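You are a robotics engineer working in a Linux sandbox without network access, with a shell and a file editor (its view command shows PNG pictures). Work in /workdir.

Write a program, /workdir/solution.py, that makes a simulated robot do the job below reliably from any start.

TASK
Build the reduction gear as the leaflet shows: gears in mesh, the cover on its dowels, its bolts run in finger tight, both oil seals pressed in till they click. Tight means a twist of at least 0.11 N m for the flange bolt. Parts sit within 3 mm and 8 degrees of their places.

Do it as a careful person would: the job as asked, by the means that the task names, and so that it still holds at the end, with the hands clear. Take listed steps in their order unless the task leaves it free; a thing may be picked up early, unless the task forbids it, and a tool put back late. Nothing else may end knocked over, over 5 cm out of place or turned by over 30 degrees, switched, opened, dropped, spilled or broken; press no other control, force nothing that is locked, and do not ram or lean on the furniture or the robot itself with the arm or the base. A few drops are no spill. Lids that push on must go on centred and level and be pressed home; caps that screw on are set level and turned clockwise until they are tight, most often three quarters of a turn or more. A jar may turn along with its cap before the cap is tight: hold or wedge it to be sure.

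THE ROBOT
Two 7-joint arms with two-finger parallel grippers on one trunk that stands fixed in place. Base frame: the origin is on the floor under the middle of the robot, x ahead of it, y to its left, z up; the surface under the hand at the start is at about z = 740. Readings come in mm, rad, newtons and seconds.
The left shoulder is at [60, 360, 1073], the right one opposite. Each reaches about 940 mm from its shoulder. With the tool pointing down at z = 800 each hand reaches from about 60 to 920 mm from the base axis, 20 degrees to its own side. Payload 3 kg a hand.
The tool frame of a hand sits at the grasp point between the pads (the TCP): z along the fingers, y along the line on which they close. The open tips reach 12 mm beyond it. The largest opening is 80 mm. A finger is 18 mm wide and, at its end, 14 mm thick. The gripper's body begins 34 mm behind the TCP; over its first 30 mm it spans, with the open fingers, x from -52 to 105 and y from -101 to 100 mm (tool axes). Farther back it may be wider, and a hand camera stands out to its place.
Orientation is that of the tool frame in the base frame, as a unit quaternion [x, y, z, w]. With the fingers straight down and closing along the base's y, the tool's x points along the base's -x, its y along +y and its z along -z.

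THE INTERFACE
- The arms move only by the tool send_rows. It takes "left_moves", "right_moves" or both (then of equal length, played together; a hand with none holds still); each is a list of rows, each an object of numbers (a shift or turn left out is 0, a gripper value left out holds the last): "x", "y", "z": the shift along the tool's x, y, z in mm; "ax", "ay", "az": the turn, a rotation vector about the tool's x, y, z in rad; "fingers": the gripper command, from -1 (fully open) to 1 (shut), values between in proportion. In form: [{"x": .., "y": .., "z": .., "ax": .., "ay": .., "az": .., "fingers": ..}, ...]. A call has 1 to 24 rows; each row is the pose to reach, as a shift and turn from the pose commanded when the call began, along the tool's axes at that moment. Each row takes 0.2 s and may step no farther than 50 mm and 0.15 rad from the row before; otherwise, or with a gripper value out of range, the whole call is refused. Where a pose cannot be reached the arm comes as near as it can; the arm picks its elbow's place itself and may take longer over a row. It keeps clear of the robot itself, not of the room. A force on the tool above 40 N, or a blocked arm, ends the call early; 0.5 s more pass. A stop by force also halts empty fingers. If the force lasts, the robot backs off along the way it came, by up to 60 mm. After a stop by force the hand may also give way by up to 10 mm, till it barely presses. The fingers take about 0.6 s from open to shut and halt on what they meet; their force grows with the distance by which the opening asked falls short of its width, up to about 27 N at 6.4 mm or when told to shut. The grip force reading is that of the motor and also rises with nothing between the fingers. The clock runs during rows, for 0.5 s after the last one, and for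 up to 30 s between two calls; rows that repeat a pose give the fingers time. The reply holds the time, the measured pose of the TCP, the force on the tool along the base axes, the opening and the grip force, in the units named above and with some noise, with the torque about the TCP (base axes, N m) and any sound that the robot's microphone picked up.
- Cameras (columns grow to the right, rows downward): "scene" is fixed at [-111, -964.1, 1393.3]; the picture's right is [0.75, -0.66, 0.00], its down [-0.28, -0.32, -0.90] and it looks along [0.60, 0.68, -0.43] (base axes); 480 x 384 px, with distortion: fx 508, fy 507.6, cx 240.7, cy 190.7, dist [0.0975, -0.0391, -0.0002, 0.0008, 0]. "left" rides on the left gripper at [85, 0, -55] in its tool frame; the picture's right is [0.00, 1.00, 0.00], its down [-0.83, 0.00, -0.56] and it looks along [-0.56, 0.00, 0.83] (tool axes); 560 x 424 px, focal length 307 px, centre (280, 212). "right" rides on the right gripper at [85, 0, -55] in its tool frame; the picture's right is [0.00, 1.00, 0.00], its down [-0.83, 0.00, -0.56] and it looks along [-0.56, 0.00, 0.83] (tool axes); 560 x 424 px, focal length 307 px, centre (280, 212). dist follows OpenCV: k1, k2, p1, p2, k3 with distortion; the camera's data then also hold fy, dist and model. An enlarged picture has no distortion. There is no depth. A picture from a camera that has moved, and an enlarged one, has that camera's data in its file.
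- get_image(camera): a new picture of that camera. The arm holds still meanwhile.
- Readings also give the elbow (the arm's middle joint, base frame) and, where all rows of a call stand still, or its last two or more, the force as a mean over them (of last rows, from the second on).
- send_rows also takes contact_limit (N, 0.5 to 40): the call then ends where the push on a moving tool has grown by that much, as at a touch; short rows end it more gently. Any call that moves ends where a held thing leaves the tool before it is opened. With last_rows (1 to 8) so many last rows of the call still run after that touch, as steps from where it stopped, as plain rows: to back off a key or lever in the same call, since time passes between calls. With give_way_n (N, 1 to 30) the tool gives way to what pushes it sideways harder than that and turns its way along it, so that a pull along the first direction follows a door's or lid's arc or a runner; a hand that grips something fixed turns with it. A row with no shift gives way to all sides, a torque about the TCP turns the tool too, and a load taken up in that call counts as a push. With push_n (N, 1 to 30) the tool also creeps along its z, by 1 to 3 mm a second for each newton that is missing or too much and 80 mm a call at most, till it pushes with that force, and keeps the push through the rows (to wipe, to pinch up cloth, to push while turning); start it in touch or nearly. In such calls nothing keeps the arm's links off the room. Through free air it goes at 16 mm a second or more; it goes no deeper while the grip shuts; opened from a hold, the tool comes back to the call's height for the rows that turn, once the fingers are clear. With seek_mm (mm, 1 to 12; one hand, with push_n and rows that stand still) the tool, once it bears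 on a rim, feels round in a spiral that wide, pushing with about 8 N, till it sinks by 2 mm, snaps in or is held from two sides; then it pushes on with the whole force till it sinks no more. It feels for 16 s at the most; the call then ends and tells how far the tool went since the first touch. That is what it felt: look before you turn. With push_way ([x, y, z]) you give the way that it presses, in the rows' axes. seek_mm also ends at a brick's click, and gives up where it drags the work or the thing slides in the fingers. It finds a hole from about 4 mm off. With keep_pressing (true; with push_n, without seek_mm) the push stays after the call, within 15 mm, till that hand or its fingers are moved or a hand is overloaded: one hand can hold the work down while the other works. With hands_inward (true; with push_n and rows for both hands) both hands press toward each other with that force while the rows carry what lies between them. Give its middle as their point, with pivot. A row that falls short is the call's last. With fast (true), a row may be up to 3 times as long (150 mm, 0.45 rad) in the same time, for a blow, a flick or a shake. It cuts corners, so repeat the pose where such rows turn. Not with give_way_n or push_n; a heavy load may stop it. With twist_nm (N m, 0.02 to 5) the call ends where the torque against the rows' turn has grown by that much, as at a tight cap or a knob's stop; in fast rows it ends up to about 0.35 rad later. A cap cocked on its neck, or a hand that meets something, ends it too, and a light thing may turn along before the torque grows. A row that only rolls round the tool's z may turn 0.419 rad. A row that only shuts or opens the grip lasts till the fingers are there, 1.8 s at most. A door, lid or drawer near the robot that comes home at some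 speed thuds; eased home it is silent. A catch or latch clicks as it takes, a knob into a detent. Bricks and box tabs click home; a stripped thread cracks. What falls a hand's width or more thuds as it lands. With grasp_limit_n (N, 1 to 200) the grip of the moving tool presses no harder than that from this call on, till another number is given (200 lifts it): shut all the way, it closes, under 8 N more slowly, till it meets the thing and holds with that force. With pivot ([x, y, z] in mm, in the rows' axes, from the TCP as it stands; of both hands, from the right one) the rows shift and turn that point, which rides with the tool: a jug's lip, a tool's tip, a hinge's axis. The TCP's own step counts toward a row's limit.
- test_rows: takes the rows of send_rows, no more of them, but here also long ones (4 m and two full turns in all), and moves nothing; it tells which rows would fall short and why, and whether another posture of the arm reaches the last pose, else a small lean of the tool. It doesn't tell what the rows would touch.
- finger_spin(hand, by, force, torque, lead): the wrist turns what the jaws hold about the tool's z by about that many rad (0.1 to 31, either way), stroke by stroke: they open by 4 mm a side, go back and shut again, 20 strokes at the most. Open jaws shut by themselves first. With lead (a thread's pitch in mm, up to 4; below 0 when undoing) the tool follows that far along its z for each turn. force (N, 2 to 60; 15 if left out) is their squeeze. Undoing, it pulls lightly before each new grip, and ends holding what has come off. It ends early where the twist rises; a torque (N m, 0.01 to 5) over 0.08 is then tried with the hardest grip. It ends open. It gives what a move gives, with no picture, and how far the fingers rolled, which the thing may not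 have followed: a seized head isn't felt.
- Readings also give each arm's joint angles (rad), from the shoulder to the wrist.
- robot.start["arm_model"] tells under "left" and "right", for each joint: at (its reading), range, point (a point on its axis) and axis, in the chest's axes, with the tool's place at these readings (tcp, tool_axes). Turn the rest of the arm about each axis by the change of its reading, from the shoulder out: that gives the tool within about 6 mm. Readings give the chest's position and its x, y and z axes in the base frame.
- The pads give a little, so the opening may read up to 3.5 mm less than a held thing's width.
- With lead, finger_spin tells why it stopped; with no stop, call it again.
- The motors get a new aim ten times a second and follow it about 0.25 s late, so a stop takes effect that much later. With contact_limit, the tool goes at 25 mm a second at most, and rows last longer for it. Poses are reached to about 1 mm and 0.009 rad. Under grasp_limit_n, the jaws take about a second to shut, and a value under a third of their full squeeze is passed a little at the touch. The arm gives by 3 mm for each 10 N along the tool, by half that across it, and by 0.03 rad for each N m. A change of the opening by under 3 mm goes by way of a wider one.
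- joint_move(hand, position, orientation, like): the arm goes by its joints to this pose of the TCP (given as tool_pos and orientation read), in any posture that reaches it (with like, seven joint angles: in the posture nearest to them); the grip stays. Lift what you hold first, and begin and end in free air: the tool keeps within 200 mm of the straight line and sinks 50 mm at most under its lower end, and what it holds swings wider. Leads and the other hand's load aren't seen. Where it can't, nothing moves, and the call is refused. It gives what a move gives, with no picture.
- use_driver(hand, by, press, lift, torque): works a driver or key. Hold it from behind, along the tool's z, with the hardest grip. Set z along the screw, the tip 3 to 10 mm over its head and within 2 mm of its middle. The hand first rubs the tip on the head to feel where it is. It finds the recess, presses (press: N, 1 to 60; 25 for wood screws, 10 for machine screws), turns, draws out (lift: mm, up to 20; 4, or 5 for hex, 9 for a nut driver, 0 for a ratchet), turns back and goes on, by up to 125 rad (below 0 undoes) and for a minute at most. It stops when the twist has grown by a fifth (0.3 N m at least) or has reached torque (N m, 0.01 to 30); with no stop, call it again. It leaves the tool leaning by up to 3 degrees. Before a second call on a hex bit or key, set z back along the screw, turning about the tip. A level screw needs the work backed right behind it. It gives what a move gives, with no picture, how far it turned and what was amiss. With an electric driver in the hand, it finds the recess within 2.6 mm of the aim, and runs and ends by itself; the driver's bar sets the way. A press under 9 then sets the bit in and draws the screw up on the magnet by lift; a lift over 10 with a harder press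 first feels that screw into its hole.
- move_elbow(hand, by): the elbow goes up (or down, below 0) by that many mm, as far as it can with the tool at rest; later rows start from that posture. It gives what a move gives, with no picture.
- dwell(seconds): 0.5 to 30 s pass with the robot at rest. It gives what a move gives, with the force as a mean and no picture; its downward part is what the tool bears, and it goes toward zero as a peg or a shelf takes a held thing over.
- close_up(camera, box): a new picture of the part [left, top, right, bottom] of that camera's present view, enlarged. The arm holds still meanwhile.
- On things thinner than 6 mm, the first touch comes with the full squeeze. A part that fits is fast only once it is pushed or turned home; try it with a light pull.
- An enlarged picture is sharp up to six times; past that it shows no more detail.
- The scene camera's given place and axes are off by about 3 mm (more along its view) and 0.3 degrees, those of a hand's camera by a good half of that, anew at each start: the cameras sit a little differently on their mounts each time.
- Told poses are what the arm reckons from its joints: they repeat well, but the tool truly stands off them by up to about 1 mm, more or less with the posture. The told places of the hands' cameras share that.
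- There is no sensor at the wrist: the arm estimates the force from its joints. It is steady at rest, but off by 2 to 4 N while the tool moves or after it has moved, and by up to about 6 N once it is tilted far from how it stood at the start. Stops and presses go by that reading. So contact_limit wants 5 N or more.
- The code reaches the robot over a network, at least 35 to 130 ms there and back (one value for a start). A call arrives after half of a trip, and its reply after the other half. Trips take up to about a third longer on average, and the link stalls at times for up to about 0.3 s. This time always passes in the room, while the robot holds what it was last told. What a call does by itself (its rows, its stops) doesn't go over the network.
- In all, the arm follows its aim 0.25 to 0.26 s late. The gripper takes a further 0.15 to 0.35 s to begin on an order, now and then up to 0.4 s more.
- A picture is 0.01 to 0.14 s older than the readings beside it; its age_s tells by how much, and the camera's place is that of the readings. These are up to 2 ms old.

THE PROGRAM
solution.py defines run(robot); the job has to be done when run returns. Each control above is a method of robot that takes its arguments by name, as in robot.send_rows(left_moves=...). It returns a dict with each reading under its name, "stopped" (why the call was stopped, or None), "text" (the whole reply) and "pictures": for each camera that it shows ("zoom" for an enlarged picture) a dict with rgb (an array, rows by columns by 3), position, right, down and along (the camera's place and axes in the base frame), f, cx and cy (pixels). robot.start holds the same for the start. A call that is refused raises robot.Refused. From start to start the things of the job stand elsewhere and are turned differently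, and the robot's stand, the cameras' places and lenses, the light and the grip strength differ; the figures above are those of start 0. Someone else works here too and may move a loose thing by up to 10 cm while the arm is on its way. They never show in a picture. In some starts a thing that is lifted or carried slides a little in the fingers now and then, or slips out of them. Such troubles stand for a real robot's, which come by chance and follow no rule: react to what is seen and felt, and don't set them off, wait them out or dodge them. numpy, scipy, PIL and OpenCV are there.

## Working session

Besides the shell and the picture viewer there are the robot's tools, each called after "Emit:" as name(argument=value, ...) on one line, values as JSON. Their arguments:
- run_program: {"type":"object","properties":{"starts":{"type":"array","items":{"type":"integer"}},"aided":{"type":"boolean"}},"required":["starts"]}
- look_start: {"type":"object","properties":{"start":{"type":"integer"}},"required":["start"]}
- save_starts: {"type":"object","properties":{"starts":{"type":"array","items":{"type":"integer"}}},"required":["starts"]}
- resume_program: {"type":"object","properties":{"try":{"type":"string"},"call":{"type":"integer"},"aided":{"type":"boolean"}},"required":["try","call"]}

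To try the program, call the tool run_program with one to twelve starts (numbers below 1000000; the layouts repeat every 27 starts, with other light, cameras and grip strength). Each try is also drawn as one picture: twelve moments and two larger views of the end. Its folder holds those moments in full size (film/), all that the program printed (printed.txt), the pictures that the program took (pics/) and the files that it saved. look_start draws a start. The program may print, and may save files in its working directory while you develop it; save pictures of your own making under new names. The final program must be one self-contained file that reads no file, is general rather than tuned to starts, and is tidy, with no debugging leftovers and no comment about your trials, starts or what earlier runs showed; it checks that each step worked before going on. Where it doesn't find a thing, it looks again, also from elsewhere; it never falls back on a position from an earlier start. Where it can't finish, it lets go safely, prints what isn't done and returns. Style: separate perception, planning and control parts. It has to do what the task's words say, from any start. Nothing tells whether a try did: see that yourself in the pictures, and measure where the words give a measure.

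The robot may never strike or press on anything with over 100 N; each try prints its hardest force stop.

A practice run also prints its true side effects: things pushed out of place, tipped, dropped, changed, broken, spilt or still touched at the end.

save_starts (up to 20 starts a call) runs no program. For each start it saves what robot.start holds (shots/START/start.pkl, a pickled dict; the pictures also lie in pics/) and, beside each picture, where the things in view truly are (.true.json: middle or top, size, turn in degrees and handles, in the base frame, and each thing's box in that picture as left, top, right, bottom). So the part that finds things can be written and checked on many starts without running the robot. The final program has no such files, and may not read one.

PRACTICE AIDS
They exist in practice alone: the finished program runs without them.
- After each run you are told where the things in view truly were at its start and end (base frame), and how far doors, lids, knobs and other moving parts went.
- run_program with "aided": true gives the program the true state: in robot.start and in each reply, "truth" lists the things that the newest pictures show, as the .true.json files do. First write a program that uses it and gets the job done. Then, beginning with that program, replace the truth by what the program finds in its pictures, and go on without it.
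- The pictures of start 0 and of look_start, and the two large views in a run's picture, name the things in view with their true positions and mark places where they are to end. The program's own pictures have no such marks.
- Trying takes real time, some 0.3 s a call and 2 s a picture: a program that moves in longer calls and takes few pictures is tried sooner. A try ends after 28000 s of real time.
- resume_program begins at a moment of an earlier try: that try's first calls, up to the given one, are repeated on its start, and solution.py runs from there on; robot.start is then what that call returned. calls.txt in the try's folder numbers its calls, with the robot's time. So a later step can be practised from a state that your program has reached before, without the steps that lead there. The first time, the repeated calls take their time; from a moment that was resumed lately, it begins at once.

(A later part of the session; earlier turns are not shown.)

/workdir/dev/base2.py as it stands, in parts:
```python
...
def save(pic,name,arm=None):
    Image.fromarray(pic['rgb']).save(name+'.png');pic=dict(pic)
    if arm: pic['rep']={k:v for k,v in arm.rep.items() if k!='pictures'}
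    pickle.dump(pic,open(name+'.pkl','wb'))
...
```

Emit:
run_program(starts=[20,21,22,23,24,25,26,111,112,113,114,115])

```text
start 20: the program ran to its end; ended at 1459 s after 860 calls; force stops 0; side effects: none; picture: runs/045_start20/film.png
truly, at the start (base frame, mm): shaft bearing middle [654.0, 57.0, 745.0], turned -89.0 degrees; shaft bearing middle [621.0, 125.0, 745.0], turned -57.0 degrees; shaft bearing middle [606.0, 194.0, 745.0], turned -98.0 degrees; shaft bearing middle [718.0, 247.0, 745.0], turned -82.0 degrees; shaft bearing middle [661.0, 284.0, 745.0], turned -105.0 degrees; shaft bearing middle [603.0, 256.0, 745.0], turned -121.0 degrees; long pinion shaft middle [806.0, 321.0, 788.0], turned -88.0 degrees; short pinion shaft middle [810.0, 197.0, 771.0], turned -88.0 degrees; output shaft middle [808.0, 259.0, 788.0], turned -88.0 degrees; large gear middle [663.0, 376.0, 747.0], turned -73.0 degrees; large gear middle [908.0, 401.0, 747.0], turned -74.0 degrees; spacer sleeve middle [819.0, -373.0, 747.0], turned -112.0 degrees; gear cover middle [889.0, -243.0, 776.0], turned -72.0 degrees; dowel pin middle [757.0, -189.0, 758.0], turned -124.0 degrees; dowel pin middle [733.0, -225.0, 758.0], turned -124.0 degrees; flange bolt middle [712.0, -309.0, 779.0], turned -94.0 degrees
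truly, at the end (base frame, mm): shaft bearing middle [790.0, 38.0, 807.0], turned -135.0 degrees; long pinion shaft middle [790.0, 38.0, 803.0], turned -122.0 degrees; output shaft middle [790.0, -38.0, 803.0], turned -105.0 degrees; gear cover middle [786.0, -5.0, 800.0], turned -90.0 degrees; dowel pin middle [790.0, 72.0, 764.0], turned -79.0 degrees; dowel pin middle [746.0, -20.0, 764.0], turned -147.0 degrees; flange bolt middle [827.0, 30.0, 792.0], turned 4.0 degrees; flange bolt middle [753.0, 30.0, 792.0], turned 11.0 degrees; flange bolt middle [790.0, -82.0, 792.0], turned -6.0 degrees; oil seal middle [790.0, 39.0, 826.0], turned -19.0 degrees; oil seal middle [790.0, -38.0, 826.0], turned -7.0 degrees; bolt holder middle [708.0, -357.0, 757.0], turned -94.0 degrees; dowel holder middle [745.0, -207.0, 746.0], turned -124.0 degrees; shaft holder middle [808.0, 259.0, 747.0], turned -88.0 degrees
The gear is built.

start 21: the program ran to its end; ended at 1488 s after 857 calls; force stops 0; side effects: none; picture: runs/045_start21/film.png
truly, at the start (base frame, mm): shaft bearing middle [630.0, 116.0, 745.0], turned -85.0 degrees; shaft bearing middle [656.0, 63.0, 745.0], turned -104.0 degrees; shaft bearing middle [577.0, 204.0, 745.0], turned -79.0 degrees; shaft bearing middle [735.0, 226.0, 745.0], turned -126.0 degrees; shaft bearing middle [658.0, 217.0, 745.0], turned -122.0 degrees; shaft bearing middle [774.0, 317.0, 745.0], turned -78.0 degrees; long pinion shaft middle [857.0, 293.0, 788.0], turned -69.0 degrees; short pinion shaft middle [902.0, 177.0, 771.0], turned -69.0 degrees; output shaft middle [880.0, 235.0, 788.0], turned -69.0 degrees; large gear middle [632.0, 378.0, 747.0], turned -54.0 degrees; large gear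 middle [853.0, 393.0, 747.0], turned -86.0 degrees; spacer sleeve middle [766.0, -439.0, 747.0], turned -81.0 degrees; gear cover middle [839.0, -251.0, 776.0], turned -86.0 degrees; dowel pin middle [648.0, -182.0, 758.0], turned -85.0 degrees; dowel pin middle [653.0, -226.0, 758.0], turned -85.0 degrees; flange bolt middle [704.0, -305.0, 779.0], turned -100.0 degrees
truly, at the end (base frame, mm): shaft bearing middle [790.0, 38.0, 807.0], turned -139.0 degrees; long pinion shaft middle [790.0, 38.0, 803.0], turned -75.0 degrees; output shaft middle [790.0, -38.0, 803.0], turned -90.0 degrees; gear cover middle [786.0, -5.0, 800.0], turned -90.0 degrees; dowel pin middle [790.0, 71.0, 764.0], turned -34.0 degrees; dowel pin middle [746.0, -20.0, 764.0], turned -87.0 degrees; flange bolt middle [828.0, 30.0, 792.0], turned 7.0 degrees; flange bolt middle [753.0, 30.0, 792.0], turned 12.0 degrees; flange bolt middle [790.0, -82.0, 792.0], turned -4.0 degrees; oil seal middle [790.0, -38.0, 826.0], turned -19.0 degrees; oil seal middle [790.0, 38.0, 826.0], turned -13.0 degrees; bolt holder middle [696.0, -352.0, 757.0], turned -100.0 degrees; dowel holder middle [650.0, -204.0, 746.0], turned -85.0 degrees; shaft holder middle [880.0, 235.0, 747.0], turned -69.0 degrees
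The gear is built.

start 22: the program ran to its end; ended at 1499 s after 856 calls; force stops 0; side effects: none; picture: runs/045_start22/film.png
truly, at the start (base frame, mm): shaft bearing middle [580.0, 155.0, 745.0], turned -58.0 degrees; shaft bearing middle [616.0, 63.0, 745.0], turned -82.0 degrees; shaft bearing middle [622.0, 237.0, 745.0], turned -92.0 degrees; shaft bearing middle [706.0, 243.0, 745.0], turned -78.0 degrees; shaft bearing middle [617.0, 289.0, 745.0], turned -106.0 degrees; shaft bearing middle [704.0, 304.0, 745.0], turned -63.0 degrees; long pinion shaft middle [836.0, 303.0, 788.0], turned -90.0 degrees; short pinion shaft middle [835.0, 179.0, 771.0], turned -90.0 degrees; output shaft middle [835.0, 241.0, 788.0], turned -90.0 degrees; large gear middle [658.0, 446.0, 747.0], turned -69.0 degrees; large gear middle [748.0, 391.0, 747.0], turned -62.0 degrees; spacer sleeve middle [898.0, -401.0, 747.0], turned -59.0 degrees; gear cover middle [831.0, -249.0, 776.0], turned -77.0 degrees; dowel pin middle [628.0, -180.0, 758.0], turned -77.0 degrees; dowel pin middle [638.0, -223.0, 758.0], turned -77.0 degrees; flange bolt middle [704.0, -312.0, 779.0], turned -94.0 degrees
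truly, at the end (base frame, mm): shaft bearing middle [790.0, 38.0, 807.0], turned -107.0 degrees; long pinion shaft middle [790.0, 38.0, 803.0], turned -122.0 degrees; output shaft middle [790.0, -38.0, 803.0], turned -113.0 degrees; gear cover middle [787.0, -6.0, 800.0], turned -90.0 degrees; dowel pin middle [790.0, 71.0, 764.0], turned -27.0 degrees; dowel pin middle [746.0, -20.0, 764.0], turned -77.0 degrees; flange bolt middle [828.0, 30.0, 792.0], turned -22.0 degrees; flange bolt middle [753.0, 30.0, 792.0], turned 13.0 degrees; flange bolt middle [790.0, -82.0, 792.0], turned -4.0 degrees; oil seal middle [790.0, -39.0, 826.0], turned -27.0 degrees; oil seal middle [790.0, 38.0, 826.0], turned -26.0 degrees; bolt holder middle [700.0, -360.0, 757.0], turned -94.0 degrees; dowel holder middle [633.0, -202.0, 746.0], turned -77.0 degrees; shaft holder middle [835.0, 240.0, 747.0], turned -90.0 degrees
The gear is built.

start 23: the program ran to its end; ended at 1567 s after 893 calls; force stops 0; side effects: none; picture: runs/045_start23/film.png
truly, at the start (base frame, mm): shaft bearing middle [623.0, 56.0, 745.0], turned -84.0 degrees; shaft bearing middle [684.0, 151.0, 745.0], turned -65.0 degrees; shaft bearing middle [598.0, 197.0, 745.0], turned -109.0 degrees; shaft bearing middle [673.0, 227.0, 745.0], turned -65.0 degrees; shaft bearing middle [616.0, 323.0, 745.0], turned -60.0 degrees; shaft bearing middle [610.0, 262.0, 745.0], turned -86.0 degrees; long pinion shaft middle [861.0, 282.0, 788.0], turned -119.0 degrees; short pinion shaft middle [801.0, 173.0, 771.0], turned -119.0 degrees; output shaft middle [831.0, 228.0, 788.0], turned -119.0 degrees; large gear middle [649.0, 406.0, 747.0], turned -111.0 degrees; large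 gear middle [897.0, 403.0, 747.0], turned -100.0 degrees; spacer sleeve middle [675.0, -401.0, 747.0], turned -93.0 degrees; gear cover middle [905.0, -243.0, 776.0], turned -85.0 degrees; dowel pin middle [603.0, -40.0, 758.0], turned -60.0 degrees; dowel pin middle [625.0, -78.0, 758.0], turned -60.0 degrees; flange bolt middle [768.0, -221.0, 779.0], turned -72.0 degrees
truly, at the end (base frame, mm): shaft bearing middle [790.0, 39.0, 807.0], turned -87.0 degrees; long pinion shaft middle [790.0, 38.0, 803.0], turned -145.0 degrees; output shaft middle [790.0, -38.0, 803.0], turned -136.0 degrees; gear cover middle [787.0, -5.0, 800.0], turned -90.0 degrees; dowel pin middle [790.0, 72.0, 764.0], turned -101.0 degrees; dowel pin middle [746.0, -20.0, 764.0], turned -79.0 degrees; flange bolt middle [828.0, 30.0, 792.0], turned 14.0 degrees; flange bolt middle [753.0, 30.0, 792.0], turned 14.0 degrees; flange bolt middle [790.0, -82.0, 792.0], turned -1.0 degrees; oil seal middle [790.0, -38.0, 826.0], turned -47.0 degrees; oil seal middle [790.0, 38.0, 826.0], turned -71.0 degrees; bolt holder middle [783.0, -267.0, 757.0], turned -72.0 degrees; shaft holder middle [831.0, 228.0, 747.0], turned -119.0 degrees; dowel holder middle [614.0, -59.0, 746.0], turned -60.0 degrees
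upper middle bearing: the bearing is not where it was
The gear is built.

start 24: the program ran to its end; ended at 1578 s after 880 calls; force stops 0; side effects: none; picture: runs/045_start24/film.png
truly, at the start (base frame, mm): shaft bearing middle [620.0, 131.0, 745.0], turned -62.0 degrees; shaft bearing middle [624.0, 69.0, 745.0], turned -119.0 degrees; shaft bearing middle [683.0, 148.0, 745.0], turned -66.0 degrees; shaft bearing middle [679.0, 226.0, 745.0], turned -97.0 degrees; shaft bearing middle [575.0, 256.0, 745.0], turned -98.0 degrees; shaft bearing middle [673.0, 301.0, 745.0], turned -74.0 degrees; long pinion shaft middle [786.0, 323.0, 788.0], turned -83.0 degrees; short pinion shaft middle [800.0, 200.0, 771.0], turned -83.0 degrees; output shaft middle [793.0, 261.0, 788.0], turned -83.0 degrees; large gear middle [680.0, 430.0, 747.0], turned -117.0 degrees; large gear middle [837.0, 440.0, 747.0], turned -70.0 degrees; spacer sleeve middle [800.0, -408.0, 747.0], turned -63.0 degrees; gear cover middle [831.0, -263.0, 776.0], turned -58.0 degrees; dowel pin middle [604.0, -155.0, 758.0], turned -83.0 degrees; dowel pin middle [610.0, -199.0, 758.0], turned -83.0 degrees; flange bolt middle [684.0, -270.0, 779.0], turned -90.0 degrees
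truly, at the end (base frame, mm): shaft bearing middle [790.0, 38.0, 807.0], turned -118.0 degrees; long pinion shaft middle [790.0, 38.0, 803.0], turned -92.0 degrees; output shaft middle [790.0, -39.0, 803.0], turned -101.0 degrees; gear cover middle [786.0, -6.0, 800.0], turned -90.0 degrees; dowel pin middle [790.0, 71.0, 764.0], turned -32.0 degrees; dowel pin middle [746.0, -20.0, 764.0], turned -80.0 degrees; flange bolt middle [827.0, 30.0, 792.0], turned 6.0 degrees; flange bolt middle [752.0, 30.0, 792.0], turned 12.0 degrees; flange bolt middle [790.0, -82.0, 792.0], turned -5.0 degrees; oil seal middle [789.0, 38.0, 826.0], turned -23.0 degrees; oil seal middle [789.0, -39.0, 826.0], turned 16.0 degrees; bolt holder middle [684.0, -318.0, 757.0], turned -90.0 degrees; shaft holder middle [793.0, 261.0, 747.0], turned -83.0 degrees; dowel holder middle [607.0, -178.0, 746.0], turned -83.0 degrees
lower gear: the gear slipped out of the fingers
The gear is built.

start 25: the program ran to its end; ended at 1706 s after 925 calls; force stops 0; side effects: none; picture: runs/045_start25/film.png
truly, at the start (base frame, mm): shaft bearing middle [637.0, 56.0, 745.0], turned -114.0 degrees; shaft bearing middle [736.0, 178.0, 745.0], turned -63.0 degrees; shaft bearing middle [634.0, 212.0, 745.0], turned -120.0 degrees; shaft bearing middle [703.0, 242.0, 745.0], turned -124.0 degrees; shaft bearing middle [578.0, 292.0, 745.0], turned -115.0 degrees; shaft bearing middle [715.0, 315.0, 745.0], turned -88.0 degrees; long pinion shaft middle [840.0, 311.0, 788.0], turned -69.0 degrees; short pinion shaft middle [885.0, 195.0, 771.0], turned -69.0 degrees; output shaft middle [862.0, 253.0, 788.0], turned -69.0 degrees; large gear middle [653.0,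 424.0, 747.0], turned -55.0 degrees; large gear middle [823.0, 407.0, 747.0], turned -63.0 degrees; spacer sleeve middle [833.0, -421.0, 747.0], turned -79.0 degrees; gear cover middle [810.0, -260.0, 776.0], turned -90.0 degrees; dowel pin middle [602.0, -81.0, 758.0], turned -89.0 degrees; dowel pin middle [603.0, -125.0, 758.0], turned -89.0 degrees; flange bolt middle [677.0, -269.0, 779.0], turned -85.0 degrees
truly, at the end (base frame, mm): shaft bearing middle [790.0, 38.0, 807.0], turned 148.0 degrees; long pinion shaft middle [790.0, 38.0, 803.0], turned -76.0 degrees; output shaft middle [790.0, -38.0, 803.0], turned -44.0 degrees; gear cover middle [787.0, -5.0, 800.0], turned -90.0 degrees; dowel pin middle [790.0, 71.0, 764.0], turned -121.0 degrees; dowel pin middle [746.0, -20.0, 764.0], turned -102.0 degrees; flange bolt middle [828.0, 30.0, 792.0], turned 8.0 degrees; flange bolt middle [753.0, 30.0, 792.0], turned 14.0 degrees; flange bolt middle [790.0, -82.0, 792.0], turned -2.0 degrees; oil seal middle [790.0, 38.0, 826.0], turned -15.0 degrees; oil seal middle [790.0, -38.0, 826.0], turned -4.0 degrees; bolt holder middle [681.0, -317.0, 757.0], turned -85.0 degrees; shaft holder middle [862.0, 253.0, 747.0], turned -69.0 degrees; dowel holder middle [602.0, -103.0, 746.0], turned -90.0 degrees
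lower output bearing: the bearing is not where it was
output shaft: the output shaft slipped out of the fingers
upper input bearing: the bearing slipped out of the fingers
The gear is built.

start 26: the program ran to its end; ended at 1569 s after 905 calls; force stops 0; side effects: none; picture: runs/045_start26/film.png
truly, at the start (base frame, mm): shaft bearing middle [598.0, 117.0, 745.0], turned -59.0 degrees; shaft bearing middle [650.0, 37.0, 745.0], turned -123.0 degrees; shaft bearing middle [592.0, 175.0, 745.0], turned -112.0 degrees; shaft bearing middle [680.0, 155.0, 745.0], turned -69.0 degrees; shaft bearing middle [605.0, 248.0, 745.0], turned -55.0 degrees; shaft bearing middle [679.0, 286.0, 745.0], turned -104.0 degrees; long pinion shaft middle [801.0, 287.0, 788.0], turned -58.0 degrees; short pinion shaft middle [867.0, 182.0, 771.0], turned -58.0 degrees; output shaft middle [834.0, 234.0, 788.0], turned -58.0 degrees; large gear middle [653.0, 369.0, 747.0], turned -111.0 degrees; large gear middle [818.0, 406.0, 747.0], turned -98.0 degrees; spacer sleeve middle [701.0, -382.0, 747.0], turned -74.0 degrees; gear cover middle [870.0, -239.0, 776.0], turned -90.0 degrees; dowel pin middle [661.0, -152.0, 758.0], turned -106.0 degrees; dowel pin middle [649.0, -194.0, 758.0], turned -106.0 degrees; flange bolt middle [771.0, -211.0, 779.0], turned -91.0 degrees
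truly, at the end (base frame, mm): shaft bearing middle [790.0, 38.0, 807.0], turned -117.0 degrees; long pinion shaft middle [790.0, 38.0, 803.0], turned -63.0 degrees; output shaft middle [790.0, -38.0, 803.0], turned -75.0 degrees; gear cover middle [786.0, -5.0, 800.0], turned -90.0 degrees; dowel pin middle [790.0, 72.0, 764.0], turned -57.0 degrees; dowel pin middle [746.0, -20.0, 764.0], turned -105.0 degrees; flange bolt middle [827.0, 30.0, 792.0], turned 5.0 degrees; flange bolt middle [753.0, 30.0, 792.0], turned 12.0 degrees; flange bolt middle [790.0, -82.0, 792.0], turned -6.0 degrees; oil seal middle [789.0, -38.0, 826.0], turned -47.0 degrees; oil seal middle [789.0, 39.0, 826.0], turned -30.0 degrees; bolt holder middle [771.0, -259.0, 757.0], turned -91.0 degrees; dowel holder middle [655.0, -173.0, 746.0], turned -106.0 degrees; shaft holder middle [834.0, 235.0, 747.0], turned -58.0 degrees
sleeve: the sleeve slipped out of the fingers
upper input bearing: the bearing is not where it was
The gear is built.

start 111: the program ran to its end; ended at 1631 s after 897 calls; force stops 0; side effects: none; picture: runs/045_start111/film.png
truly, at the start (base frame, mm): shaft bearing middle [630.0, 64.0, 745.0], turned -88.0 degrees; shaft bearing middle [672.0, 134.0, 745.0], turned -118.0 degrees; shaft bearing middle [658.0, 253.0, 745.0], turned -88.0 degrees; shaft bearing middle [636.0, 200.0, 745.0], turned -79.0 degrees; shaft bearing middle [592.0, 275.0, 745.0], turned -82.0 degrees; shaft bearing middle [704.0, 324.0, 745.0], turned -117.0 degrees; long pinion shaft middle [813.0, 286.0, 788.0], turned -92.0 degrees; short pinion shaft middle [809.0, 162.0, 771.0], turned -92.0 degrees; output shaft middle [811.0, 224.0, 788.0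], turned -92.0 degrees; large gear middle [629.0, 426.0, 747.0], turned -92.0 degrees; large gear middle [838.0, 421.0, 747.0], turned -69.0 degrees; spacer sleeve middle [855.0, -424.0, 747.0], turned -91.0 degrees; gear cover middle [865.0, -270.0, 776.0], turned -93.0 degrees; dowel pin middle [620.0, -170.0, 758.0], turned -93.0 degrees; dowel pin middle [618.0, -214.0, 758.0], turned -93.0 degrees; flange bolt middle [739.0, -335.0, 779.0], turned -90.0 degrees
truly, at the end (base frame, mm): shaft bearing middle [790.0, 38.0, 807.0], turned -94.0 degrees; long pinion shaft middle [790.0, 38.0, 803.0], turned -120.0 degrees; output shaft middle [790.0, -38.0, 803.0], turned -112.0 degrees; gear cover middle [787.0, -5.0, 800.0], turned -90.0 degrees; dowel pin middle [790.0, 72.0, 764.0], turned -38.0 degrees; dowel pin middle [746.0, -20.0, 764.0], turned -97.0 degrees; flange bolt middle [828.0, 30.0, 792.0], turned 67.0 degrees; flange bolt middle [753.0, 30.0, 792.0], turned 12.0 degrees; flange bolt middle [790.0, -82.0, 792.0], turned -3.0 degrees; oil seal middle [790.0, -38.0, 826.0], turned -61.0 degrees; oil seal middle [790.0, 39.0, 826.0], turned -69.0 degrees; bolt holder middle [738.0, -383.0, 757.0], turned -91.0 degrees; dowel holder middle [619.0, -192.0, 746.0], turned -93.0 degrees; shaft holder middle [811.0, 225.0, 747.0], turned -92.0 degrees
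far bolt: the bolt slipped out of the fingers
The gear is built.

start 112: the program ran to its end; ended at 1912 s after 837 calls; force stops 0; side effects: none; picture: runs/045_start112/film.png
truly, at the start (base frame, mm): shaft bearing middle [632.0, 142.0, 745.0], turned -120.0 degrees; shaft bearing middle [615.0, 84.0, 745.0], turned -101.0 degrees; shaft bearing middle [640.0, 212.0, 745.0], turned -111.0 degrees; shaft bearing middle [707.0, 175.0, 745.0], turned -115.0 degrees; shaft bearing middle [618.0, 301.0, 745.0], turned -75.0 degrees; shaft bearing middle [699.0, 235.0, 745.0], turned -71.0 degrees; long pinion shaft middle [796.0, 303.0, 788.0], turned -73.0 degrees; short pinion shaft middle [832.0, 185.0, 771.0], turned -73.0 degrees; output shaft middle [814.0, 244.0, 788.0], turned -73.0 degrees; large gear middle [669.0, 371.0, 747.0], turned -73.0 degrees; large gear middle [875.0, 444.0, 747.0], turned -82.0 degrees; spacer sleeve middle [873.0, -370.0, 747.0], turned -101.0 degrees; gear cover middle [844.0, -243.0, 776.0], turned -104.0 degrees; dowel pin middle [579.0, -129.0, 758.0], turned -76.0 degrees; dowel pin middle [589.0, -172.0, 758.0], turned -76.0 degrees; flange bolt middle [703.0, -266.0, 779.0], turned -96.0 degrees
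truly, at the end (base frame, mm): shaft bearing middle [790.0, 0.0, 764.0], turned -125.0 degrees; shaft bearing middle [790.0, 38.0, 764.0], turned -46.0 degrees; shaft bearing middle [640.0, 212.0, 745.0], turned -111.0 degrees; shaft bearing middle [618.0, 301.0, 745.0], turned -75.0 degrees; shaft bearing middle [699.0, 235.0, 745.0], turned -71.0 degrees; long pinion shaft middle [796.0, 303.0, 788.0], turned -73.0 degrees; short pinion shaft middle [790.0, 0.0, 786.0], turned -63.0 degrees; output shaft middle [790.0, -39.0, 803.0], turned -92.0 degrees; large gear middle [790.0, -1.0, 794.0], turned 116.0 degrees; large gear middle [790.0, -39.0, 779.0], turned -33.0 degrees; gear cover middle [844.0, -243.0, 776.0], turned -104.0 degrees; dowel pin middle [790.0, 72.0, 764.0], turned -25.0 degrees; dowel pin middle [746.0, -20.0, 764.0], turned -80.0 degrees; flange bolt middle [703.0, -266.0, 779.0], turned -96.0 degrees; flange bolt middle [698.0, -314.0, 779.0], turned -96.0 degrees; flange bolt middle [693.0, -362.0, 779.0], turned -96.0 degrees
lower gear: the gear slipped out of the fingers
upper gear: the gear slipped out of the fingers
upper gear: the gear stays too high
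upper gear: the gear stays too high
upper gear: the gear stays too high
upper gear: the gear stays too high
upper gear: the gear stays too high
upper gear: the gear stays too high
upper gear: the gear stays too high
upper gear: the gear stays too high
upper gear: the gear stays too high
upper gear: the gear stays too high
upper gear: the gear stays too high
upper gear: the gear stays too high
upper gear: the gear stays too high
Stopped: the gear could not be fitted.
Not done: upper gear, sleeve, input shaft, upper middle bearing, upper output bearing, upper input bearing, cover, right bolt, near bolt, far bolt, output seal, input seal.

start 113: the program ran to its end; ended at 1481 s after 852 calls; force stops 0; side effects: none; picture: runs/045_start113/film.png
truly, at the start (base frame, mm): shaft bearing middle [666.0, 92.0, 745.0], turned -97.0 degrees; shaft bearing middle [697.0, 162.0, 745.0], turned -88.0 degrees; shaft bearing middle [582.0, 94.0, 745.0], turned -86.0 degrees; shaft bearing middle [644.0, 172.0, 745.0], turned -71.0 degrees; shaft bearing middle [586.0, 312.0, 745.0], turned -104.0 degrees; shaft bearing middle [685.0, 234.0, 745.0], turned -54.0 degrees; long pinion shaft middle [817.0, 317.0, 788.0], turned -98.0 degrees; short pinion shaft middle [799.0, 195.0, 771.0], turned -98.0 degrees; output shaft middle [808.0, 256.0, 788.0], turned -98.0 degrees; large gear middle [613.0, 405.0, 747.0], turned -101.0 degrees; large gear middle [904.0, 415.0, 747.0], turned -79.0 degrees; spacer sleeve middle [825.0, -401.0, 747.0], turned -109.0 degrees; gear cover middle [865.0, -247.0, 776.0], turned -98.0 degrees; dowel pin middle [626.0, -134.0, 758.0], turned -117.0 degrees; dowel pin middle [606.0, -173.0, 758.0], turned -117.0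 degrees; flange bolt middle [676.0, -296.0, 779.0], turned -74.0 degrees
truly, at the end (base frame, mm): shaft bearing middle [790.0, 38.0, 807.0], turned -130.0 degrees; long pinion shaft middle [790.0, 38.0, 803.0], turned -112.0 degrees; output shaft middle [790.0, -38.0, 803.0], turned -118.0 degrees; gear cover middle [787.0, -5.0, 800.0], turned -90.0 degrees; dowel pin middle [790.0, 72.0, 764.0], turned -67.0 degrees; dowel pin middle [746.0, -20.0, 764.0], turned -124.0 degrees; flange bolt middle [828.0, 30.0, 792.0], turned 64.0 degrees; flange bolt middle [790.0, -82.0, 792.0], turned -7.0 degrees; flange bolt middle [753.0, 30.0, 792.0], turned 10.0 degrees; oil seal middle [790.0, -38.0, 826.0], turned -50.0 degrees; oil seal middle [790.0, 38.0, 826.0], turned -47.0 degrees; bolt holder middle [690.0, -342.0, 757.0], turned -74.0 degrees; shaft holder middle [808.0, 256.0, 747.0], turned -98.0 degrees; dowel holder middle [615.0, -153.0, 746.0], turned -117.0 degrees
The gear is built.

start 114: the program ran to its end; ended at 1506 s after 880 calls; force stops 0; side effects: none; picture: runs/045_start114/film.png
truly, at the start (base frame, mm): shaft bearing middle [609.0, 153.0, 745.0], turned -97.0 degrees; shaft bearing middle [630.0, 95.0, 745.0], turned -109.0 degrees; shaft bearing middle [707.0, 153.0, 745.0], turned -85.0 degrees; shaft bearing middle [691.0, 225.0, 745.0], turned -115.0 degrees; shaft bearing middle [569.0, 217.0, 745.0], turned -92.0 degrees; shaft bearing middle [725.0, 299.0, 745.0], turned -90.0 degrees; long pinion shaft middle [807.0, 315.0, 788.0], turned -72.0 degrees; short pinion shaft middle [845.0, 197.0, 771.0], turned -72.0 degrees; output shaft middle [826.0, 256.0, 788.0], turned -72.0 degrees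; large gear middle [625.0, 389.0, 747.0], turned -127.0 degrees; large gear middle [832.0, 442.0, 747.0], turned -112.0 degrees; spacer sleeve middle [874.0, -410.0, 747.0], turned -104.0 degrees; gear cover middle [842.0, -264.0, 776.0], turned -82.0 degrees; dowel pin middle [681.0, -181.0, 758.0], turned -62.0 degrees; dowel pin middle [701.0, -220.0, 758.0], turned -62.0 degrees; flange bolt middle [735.0, -315.0, 779.0], turned -100.0 degrees
truly, at the end (base frame, mm): shaft bearing middle [790.0, 38.0, 807.0], turned -106.0 degrees; long pinion shaft middle [790.0, 38.0, 803.0], turned -101.0 degrees; output shaft middle [790.0, -38.0, 803.0], turned -88.0 degrees; gear cover middle [786.0, -5.0, 800.0], turned -90.0 degrees; dowel pin middle [746.0, -20.0, 764.0], turned -64.0 degrees; dowel pin middle [790.0, 72.0, 764.0], turned -15.0 degrees; flange bolt middle [827.0, 30.0, 792.0], turned 4.0 degrees; flange bolt middle [753.0, 30.0, 792.0], turned 12.0 degrees; flange bolt middle [790.0, -82.0, 792.0], turned -5.0 degrees; oil seal middle [789.0, -38.0, 826.0], turned -52.0 degrees; oil seal middle [790.0, 38.0, 826.0], turned -45.0 degrees; bolt holder middle [727.0, -363.0, 757.0], turned -99.0 degrees; dowel holder middle [691.0, -201.0, 746.0], turned -62.0 degrees; shaft holder middle [825.0, 257.0, 747.0], turned -72.0 degrees
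The gear is built.

start 115: the program ran to its end; ended at 1493 s after 855 calls; force stops 0; side effects: none; picture: runs/045_start115/film.png
truly, at the start (base frame, mm): shaft bearing middle [582.0, 28.0, 745.0], turned -121.0 degrees; shaft bearing middle [666.0, 120.0, 745.0], turned -123.0 degrees; shaft bearing middle [671.0, 186.0, 745.0], turned -119.0 degrees; shaft bearing middle [604.0, 120.0, 745.0], turned -128.0 degrees; shaft bearing middle [673.0, 342.0, 745.0], turned -100.0 degrees; shaft bearing middle [603.0, 293.0, 745.0], turned -59.0 degrees; long pinion shaft middle [883.0, 289.0, 788.0], turned -118.0 degrees; short pinion shaft middle [824.0, 180.0, 771.0], turned -118.0 degrees; output shaft middle [853.0, 235.0, 788.0], turned -118.0 degrees; large gear middle [688.0, 437.0, 747.0], turned -82.0 degrees; large gear middle [845.0, 421.0, 747.0], turned -111.0 degrees; spacer sleeve middle [691.0, -304.0, 747.0], turned -83.0 degrees; gear cover middle [888.0, -251.0, 776.0], turned -95.0 degrees; dowel pin middle [694.0, -157.0, 758.0], turned -100.0 degrees; dowel pin middle [686.0, -200.0, 758.0], turned -100.0 degrees; flange bolt middle [782.0, -241.0, 779.0], turned -101.0 degrees
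truly, at the end (base frame, mm): shaft bearing middle [790.0, 38.0, 807.0], turned -78.0 degrees; long pinion shaft middle [790.0, 38.0, 803.0], turned -132.0 degrees; output shaft middle [790.0, -38.0, 803.0], turned -135.0 degrees; gear cover middle [787.0, -6.0, 800.0], turned -90.0 degrees; dowel pin middle [790.0, 71.0, 764.0], turned -63.0 degrees; dowel pin middle [746.0, -20.0, 764.0], turned -101.0 degrees; flange bolt middle [790.0, -82.0, 792.0], turned -58.0 degrees; flange bolt middle [753.0, 30.0, 792.0], turned -43.0 degrees; flange bolt middle [828.0, 30.0, 792.0], turned 12.0 degrees; oil seal middle [790.0, 38.0, 826.0], turned -20.0 degrees; oil seal middle [790.0, -39.0, 826.0], turned 4.0 degrees; bolt holder middle [773.0, -288.0, 757.0], turned -101.0 degrees; dowel holder middle [690.0, -178.0, 746.0], turned -100.0 degrees; shaft holder middle [853.0, 235.0, 747.0], turned -119.0 degrees
The gear is built.
```

View /workdir/runs/045_start112/film.png

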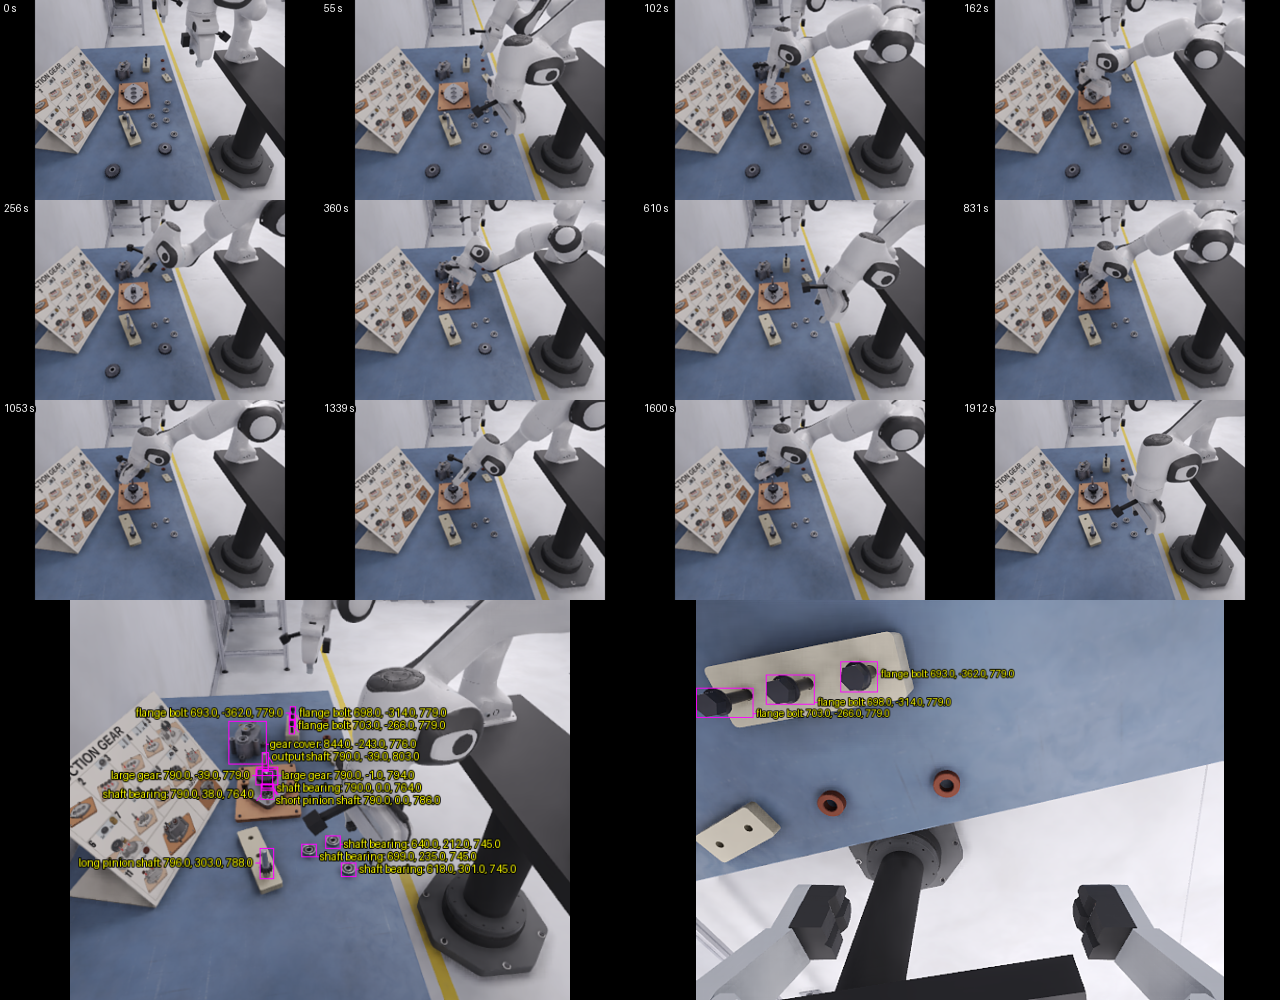

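```bash
cd /workdir; ls runs/045_start112 runs/045_start112/pics | head -30; ls runs/045_start112/pics | wc -l; awk 'NR>=170 && NR<=420' runs/045_start112/calls.txt | grep -v send_rows | tr '\n' ';' | cut -c1-4000
```

```text
runs/045_start112:
calls.txt
film
film.png
pics
printed.txt
solution.py

runs/045_start112/pics:
000_left.json
000_left.png
000_right.json
000_right.png
000_scene.json
000_scene.png
007_left.json
007_left.png
009_left.json
009_left.png
011_left.json
011_left.png
014_left.json
014_left.png
016_zoom.json
016_zoom.png
019_zoom.json
019_zoom.png
021_zoom.json
021_zoom.png
024_zoom.json
502
170 258.8 s close_up;177 270.2 s close_up;178 270.4 s close_up;185 278.2 s close_up;187 280.6 s get_image;189 285.1 s close_up;198 299.5 s get_image;200 301.6 s get_image;202 304.2 s get_image;204 306.3 s get_image;206 308.4 s get_image;208 319.9 s close_up;210 323.4 s close_up;212 330.0 s close_up;214 333.6 s close_up;221 352.5 s close_up;222 352.7 s close_up;229 363.0 s close_up;231 366.5 s get_image;233 370.2 s close_up;243 386.1 s get_image;245 388.2 s get_image;247 390.8 s get_image;249 392.9 s get_image;251 395.0 s get_image;253 405.8 s close_up;255 409.3 s close_up;257 442.8 s close_up;259 446.4 s close_up;266 488.1 s close_up;267 488.4 s close_up;274 497.4 s close_up;279 505.1 s close_up;283 511.3 s get_image;285 513.4 s get_image;287 516.1 s get_image;289 518.2 s get_image;291 520.3 s get_image;293 528.7 s close_up;295 532.2 s close_up;297 539.1 s close_up;299 542.6 s close_up;307 586.5 s close_up;308 586.7 s close_up;315 595.5 s close_up;320 603.4 s close_up;324 609.7 s get_image;326 611.8 s get_image;328 614.3 s get_image;330 616.4 s get_image;332 618.5 s get_image;334 627.5 s close_up;336 631.0 s close_up;338 637.6 s close_up;340 641.1 s close_up;347 683.7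 s close_up;348 684.0 s close_up;379 720.8 s close_up;380 721.1 s close_up;403 746.6 s close_up;408 754.9 s close_up;412 761.1 s get_image;414 763.3 s get_image;416 765.8 s get_image;418 767.9 s get_image;420 770.0 s get_image;
```

```bash
cd /workdir; python - <<'EOF'
from PIL import Image, ImageDraw
import glob
ns=[159,162,178,229,267,274,279,295,308,315,320,403]
fs=sorted(glob.glob('runs/045_start112/pics/*_zoom.png'))
print([f.split('/')[-1][:3] for f in fs])
W=Image.new('RGB',(1600,1200))
k=0
for n in ns:
    f=f'runs/045_start112/pics/{n:03d}_zoom.png'
    try: im=Image.open(f).convert('RGB')
    except: continue
    im.thumbnail((400,400)); im=im.point(lambda v:255*(v/255)**0.7); ImageDraw.Draw(im).text((4,4),str(n),fill='yellow'); W.paste(im,(400*(k%4),400*(k//4))); k+=1
W.save('/tmp/m.png')
EOF
cat dev/lib.py | head -60
```

```text
['016', '019', '021', '024', '026', '042', '045', '047', '050', '052', '059', '069', '070', '078', '083', '093', '094', '102', '107', '116', '117', '125', '131', '141', '142', '150', '155', '165', '166', '173', '179', '187', '188', '195', '200', '208', '209', '216', '221', '242', '244', '246', '248', '256', '257', '265', '269', '291', '293', '296', '298', '306', '307', '314', '320', '334', '337', '339', '341', '350', '351', '358', '363', '378', '380', '382', '384', '392', '393', '425', '426', '449', '455', '469', '471', '474', '476', '484', '485', '496', '501', '516', '518', '520', '522', '531', '532', '539', '544', '559', '561', '563', '565', '573', '574', '581', '586', '600', '602', '605', '607', '615', '616', '623', '629', '643', '645', '648', '650', '658', '659', '666', '671', '685', '687', '690', '692', '700', '701', '708', '713', '728', '730', '732', '734', '743', '744', '751', '756', '770', '772', '774', '776', '785', '786',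 '793', '798', '812', '814', '817', '819', '827', '828', '835', '840', '854', '857', '859', '861', '869', '870', '877', '882', '897', '899']
import sys,glob,pickle,json,os
_src=''.join(open(f).read() for f in sorted(glob.glob('/workdir/src/[a-y]_*.py')))
exec(compile(_src,'all','exec'))
from PIL import Image
np.set_printoptions(precision=2,suppress=True,linewidth=170)
def corr(dl):
    dl=np.array(dl,float);return pose(dl[:3],turn(-dl[3:]/1000))
ML=corr([-0.91,-1.57,0.8,-0.11,-0.92,3.06]);MR=corr([-1.01,-0.2,-0.12,-0.43,-1.48,3.71])
def loadpic(f):
    if f.endswith('.pkl'): return pickle.load(open(f,'rb'))
    d=json.load(open(f[:-4]+'.json'));d['rgb']=np.array(Image.open(f).convert('RGB'));return d
def overlay(view,shape,frame,others=(),sc=1.0,crop=False,text=None):
    im=np.clip(255*(view.rgb/255.)**.8,0,255).astype(np.uint8)
    im=cv2.resize(im,None,fx=sc,fy=sc,interpolation=cv2.INTER_CUBIC)
    P,D=visible_edges(view,shape,frame,others)
    if len(P):
        o=apply(frame,P);u=view.project(o);off,su=view.nearest_edges(u,view.normals(o,D@frame[:3,:3].T),2)
        u=(u+.5)*sc-.5
        for p,s in zip(u,su*np.exp(-(off/2)**2)): cv2.circle(im,tuple(int(a) for a in np.round(p*16)),12,(0,255,0) if s>.4 else (255,0,0),-1,cv2.LINE_AA,4)
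        if crop:
            a=np.maximum(u.min(0)-20,0).astype(int);b=(u.max(0)+20).astype(int);im=im[a[1]:b[1],a[0]:b[0]].copy()
    if text: cv2.putText(im,text,(3,13),0,0.45,(255,255,0),1)
    return im
def sheet(ims,out,W=1900):
    rows=[[]];w=0
    for i in ims:
        if w+i.shape[1]>W and rows[-1]: rows.append([]);w=0
        rows[-1].append(i);w+=i.shape[1]
    H=[max(i.shape[0] for i in r) for r in rows];M=np.zeros((sum(H),max(sum(i.shape[1] for i in r) for r in rows),3),np.uint8);y=0
    for r,h in zip(rows,H):
        x=0
        for i in r: M[y:y+i.shape[0],x:x+i.shape[1]]=i;x+=i.shape[1]
        y+=h
    Image.fromarray(M).save(out)
def loadview(f,M=None):
    v=View.__new__(View);v.__dict__=pickle.load(open(f,'rb'))
    if M is not None: v.camera=v.told@M
    return v
def label(im,t):
    im=im.copy();cv2.putText(im,t,(3,13),0,0.45,(255,255,0),1);return im
def truth(st): return json.load(open(f'/workdir/shots/{st}/pics/000_scene.true.json'))['things']
KINDS = {k.name: k for k in list(globals().values()) if isinstance(k, (Shape, Furniture))}
class Unpk(pickle.Unpickler):
    def persistent_load(s, name): return KINDS[name]
def loadstate(name):
    st = Unpk(open(f'/workdir/runs/{name}.state', 'rb')).load()
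    st['things'] = [Thing(**t) for t in st['things']]; st['fitted'] = {k: st['things'][i] for k, i in st['fitted'].items()}
    for s, ms in list(st.get('mem', {}).items()):
        out = []
        for d, feet in ms:
            v = View.__new__(View); v.__dict__ = d; m = Memory(v, [Thing(**t) for t in feet]); out.append(m)
        st['mem'][s] = out
    return st
```

View /tmp/m.png

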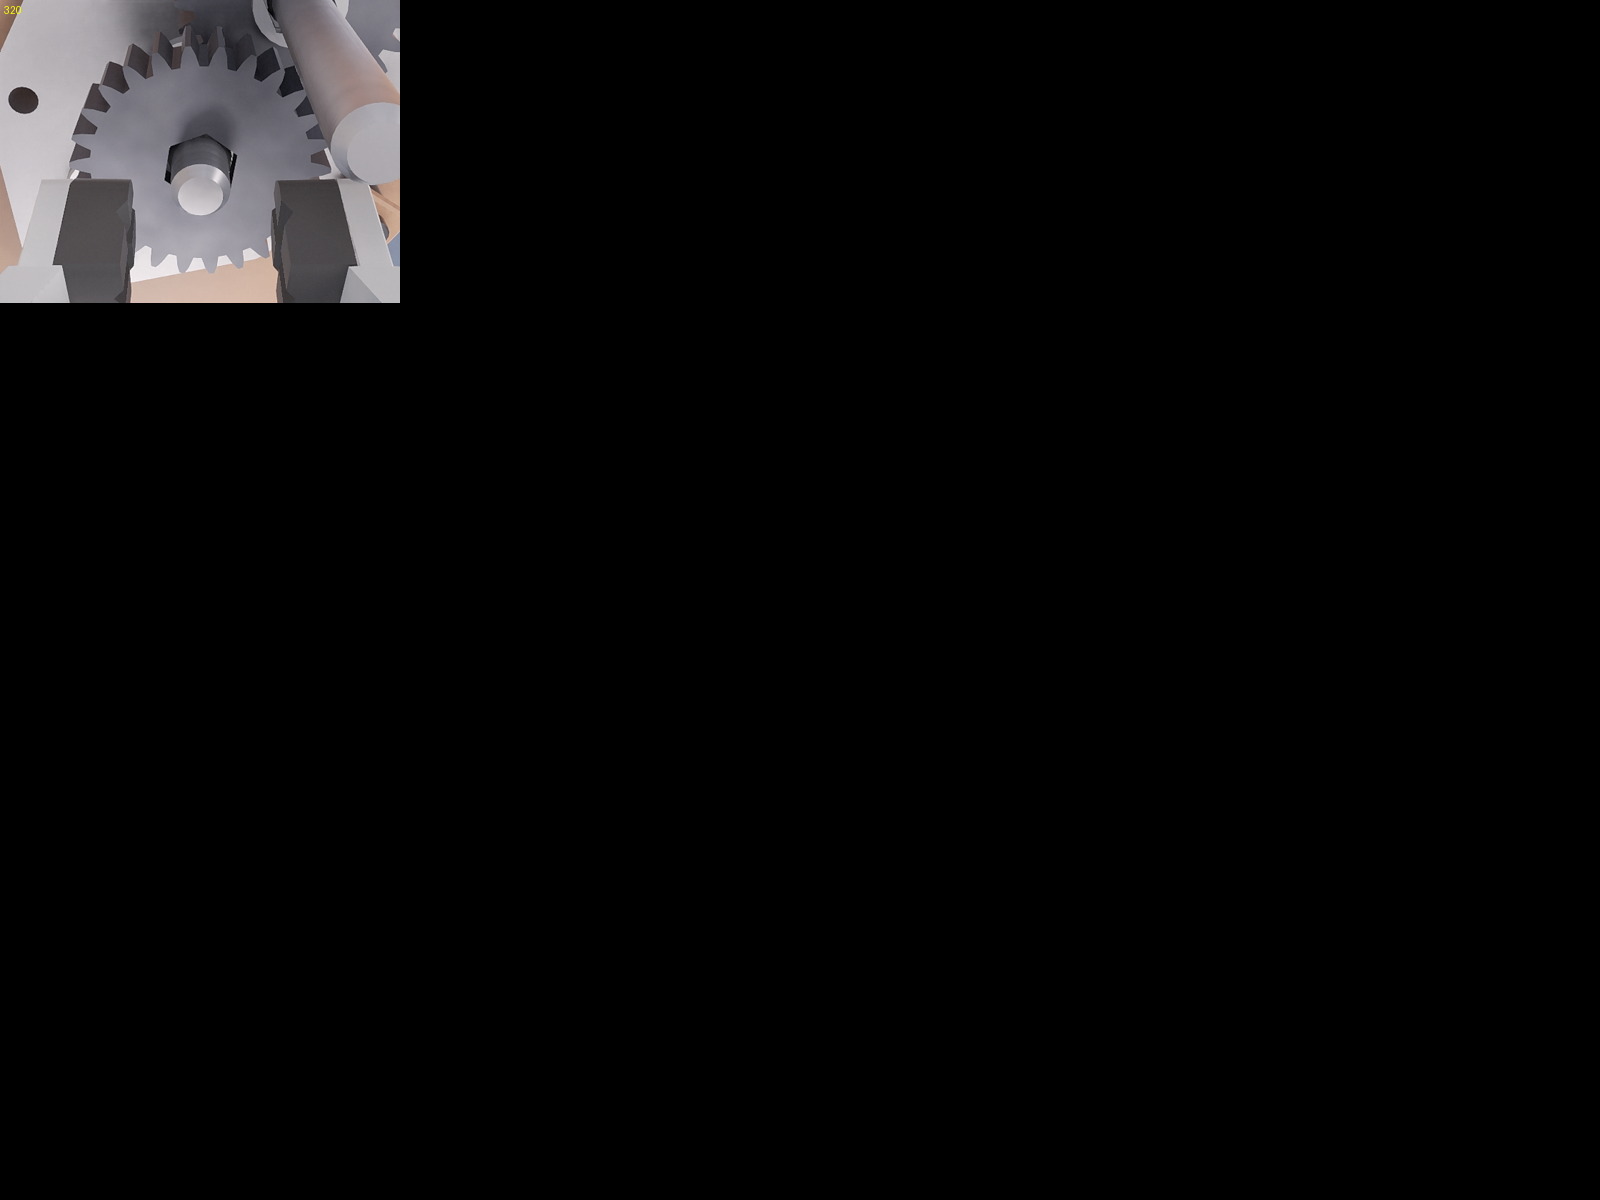

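```bash
cd /workdir; python - <<'EOF'
from PIL import Image, ImageDraw
import glob
ns=[221,242,244,256,265,269,291,293,296,298,306,314]
W=Image.new('RGB',(1600,910))
k=0
for n in ns:
    f=f'runs/045_start112/pics/{n:03d}_zoom.png'
    im=Image.open(f).convert('RGB')
    im.thumbnail((400,400)); im=im.point(lambda v:255*(v/255)**0.7); ImageDraw.Draw(im).text((4,4),str(n),fill='yellow'); W.paste(im,(400*(k%4),303*(k//4))); k+=1
W.save('/tmp/m.png')
EOF
sed -n 13,24p src/c_parts.py; sed -n 225,268p runs/045_start112/calls.txt | tr '\n' ';'
```

```text
BASE = Shape("base", [Lathe([(r + 0.5, -3, 0), (r + 1.5, -1, 0), (r + 0.5, 0, 0), (r, 0), (r, -3, 0)], at)
                      for places, r in ((AXES, 16.1), (DOWEL_HOLES, 4.05), (BOLT_HOLES, 4.05))
                      for at in places.values()], 360)
SLAB = Shape("face of the base", [Prism(hull_of_discs([((0, -20), 65), ((0, 20), 65)]), -BASE_HEIGHT, 0)])
BEARING = Shape("bearing", [Lathe([
    (15.3, 0, 0), (16, 0.8), (16, 9.25), (15.3, 10), (13.15, 9.25), (8.85, 9.25), (6.85, 10),
    (6.15, 9.25), (6.15, 0.8), (6.85, 0, 0)])])
GEAR = Shape("gear", [
    Prism(GEAR_OUTLINE, 0, 12, rims=[12], posts=False),
    Prism(hull_of_discs([((0, 0), 10.7)]), 12, 15, hexagon(14.4, 0), rims=[15], posts=False)], 180)
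SLEEVE = Shape("sleeve", [Lathe([
225 356.3 s send_rows;226 359.9 s send_rows;227 361.1 s send_rows;228 362.9 s send_rows;229 363.0 s close_up;230 366.4 s send_rows;231 366.5 s get_image;232 370.1 s send_rows;233 370.2 s close_up;234 373.3 s send_rows;235 374.9 s send_rows;236 375.9 s send_rows;237 377.4 s send_rows;238 378.6 s send_rows;239 381.4 s send_rows;240 382.6 s send_rows;241 384.0 s send_rows;242 386.0 s send_rows;243 386.1 s get_image;244 388.1 s send_rows;245 388.2 s get_image;246 390.7 s send_rows;247 390.8 s get_image;248 392.8 s send_rows;249 392.9 s get_image;250 394.9 s send_rows;251 395.0 s get_image;252 405.7 s send_rows;253 405.8 s close_up;254 409.2 s send_rows;255 409.3 s close_up;256 442.7 s send_rows;257 442.8 s close_up;258 446.3 s send_rows;259 446.4 s close_up;260 478.8 s send_rows;261 480.4 s send_rows;262 481.4 s send_rows;263 482.6 s send_rows;264 483.8 s send_rows;265 488.0 s send_rows;266 488.1 s close_up;267 488.4 s close_up;268 490.9 s send_rows;
```

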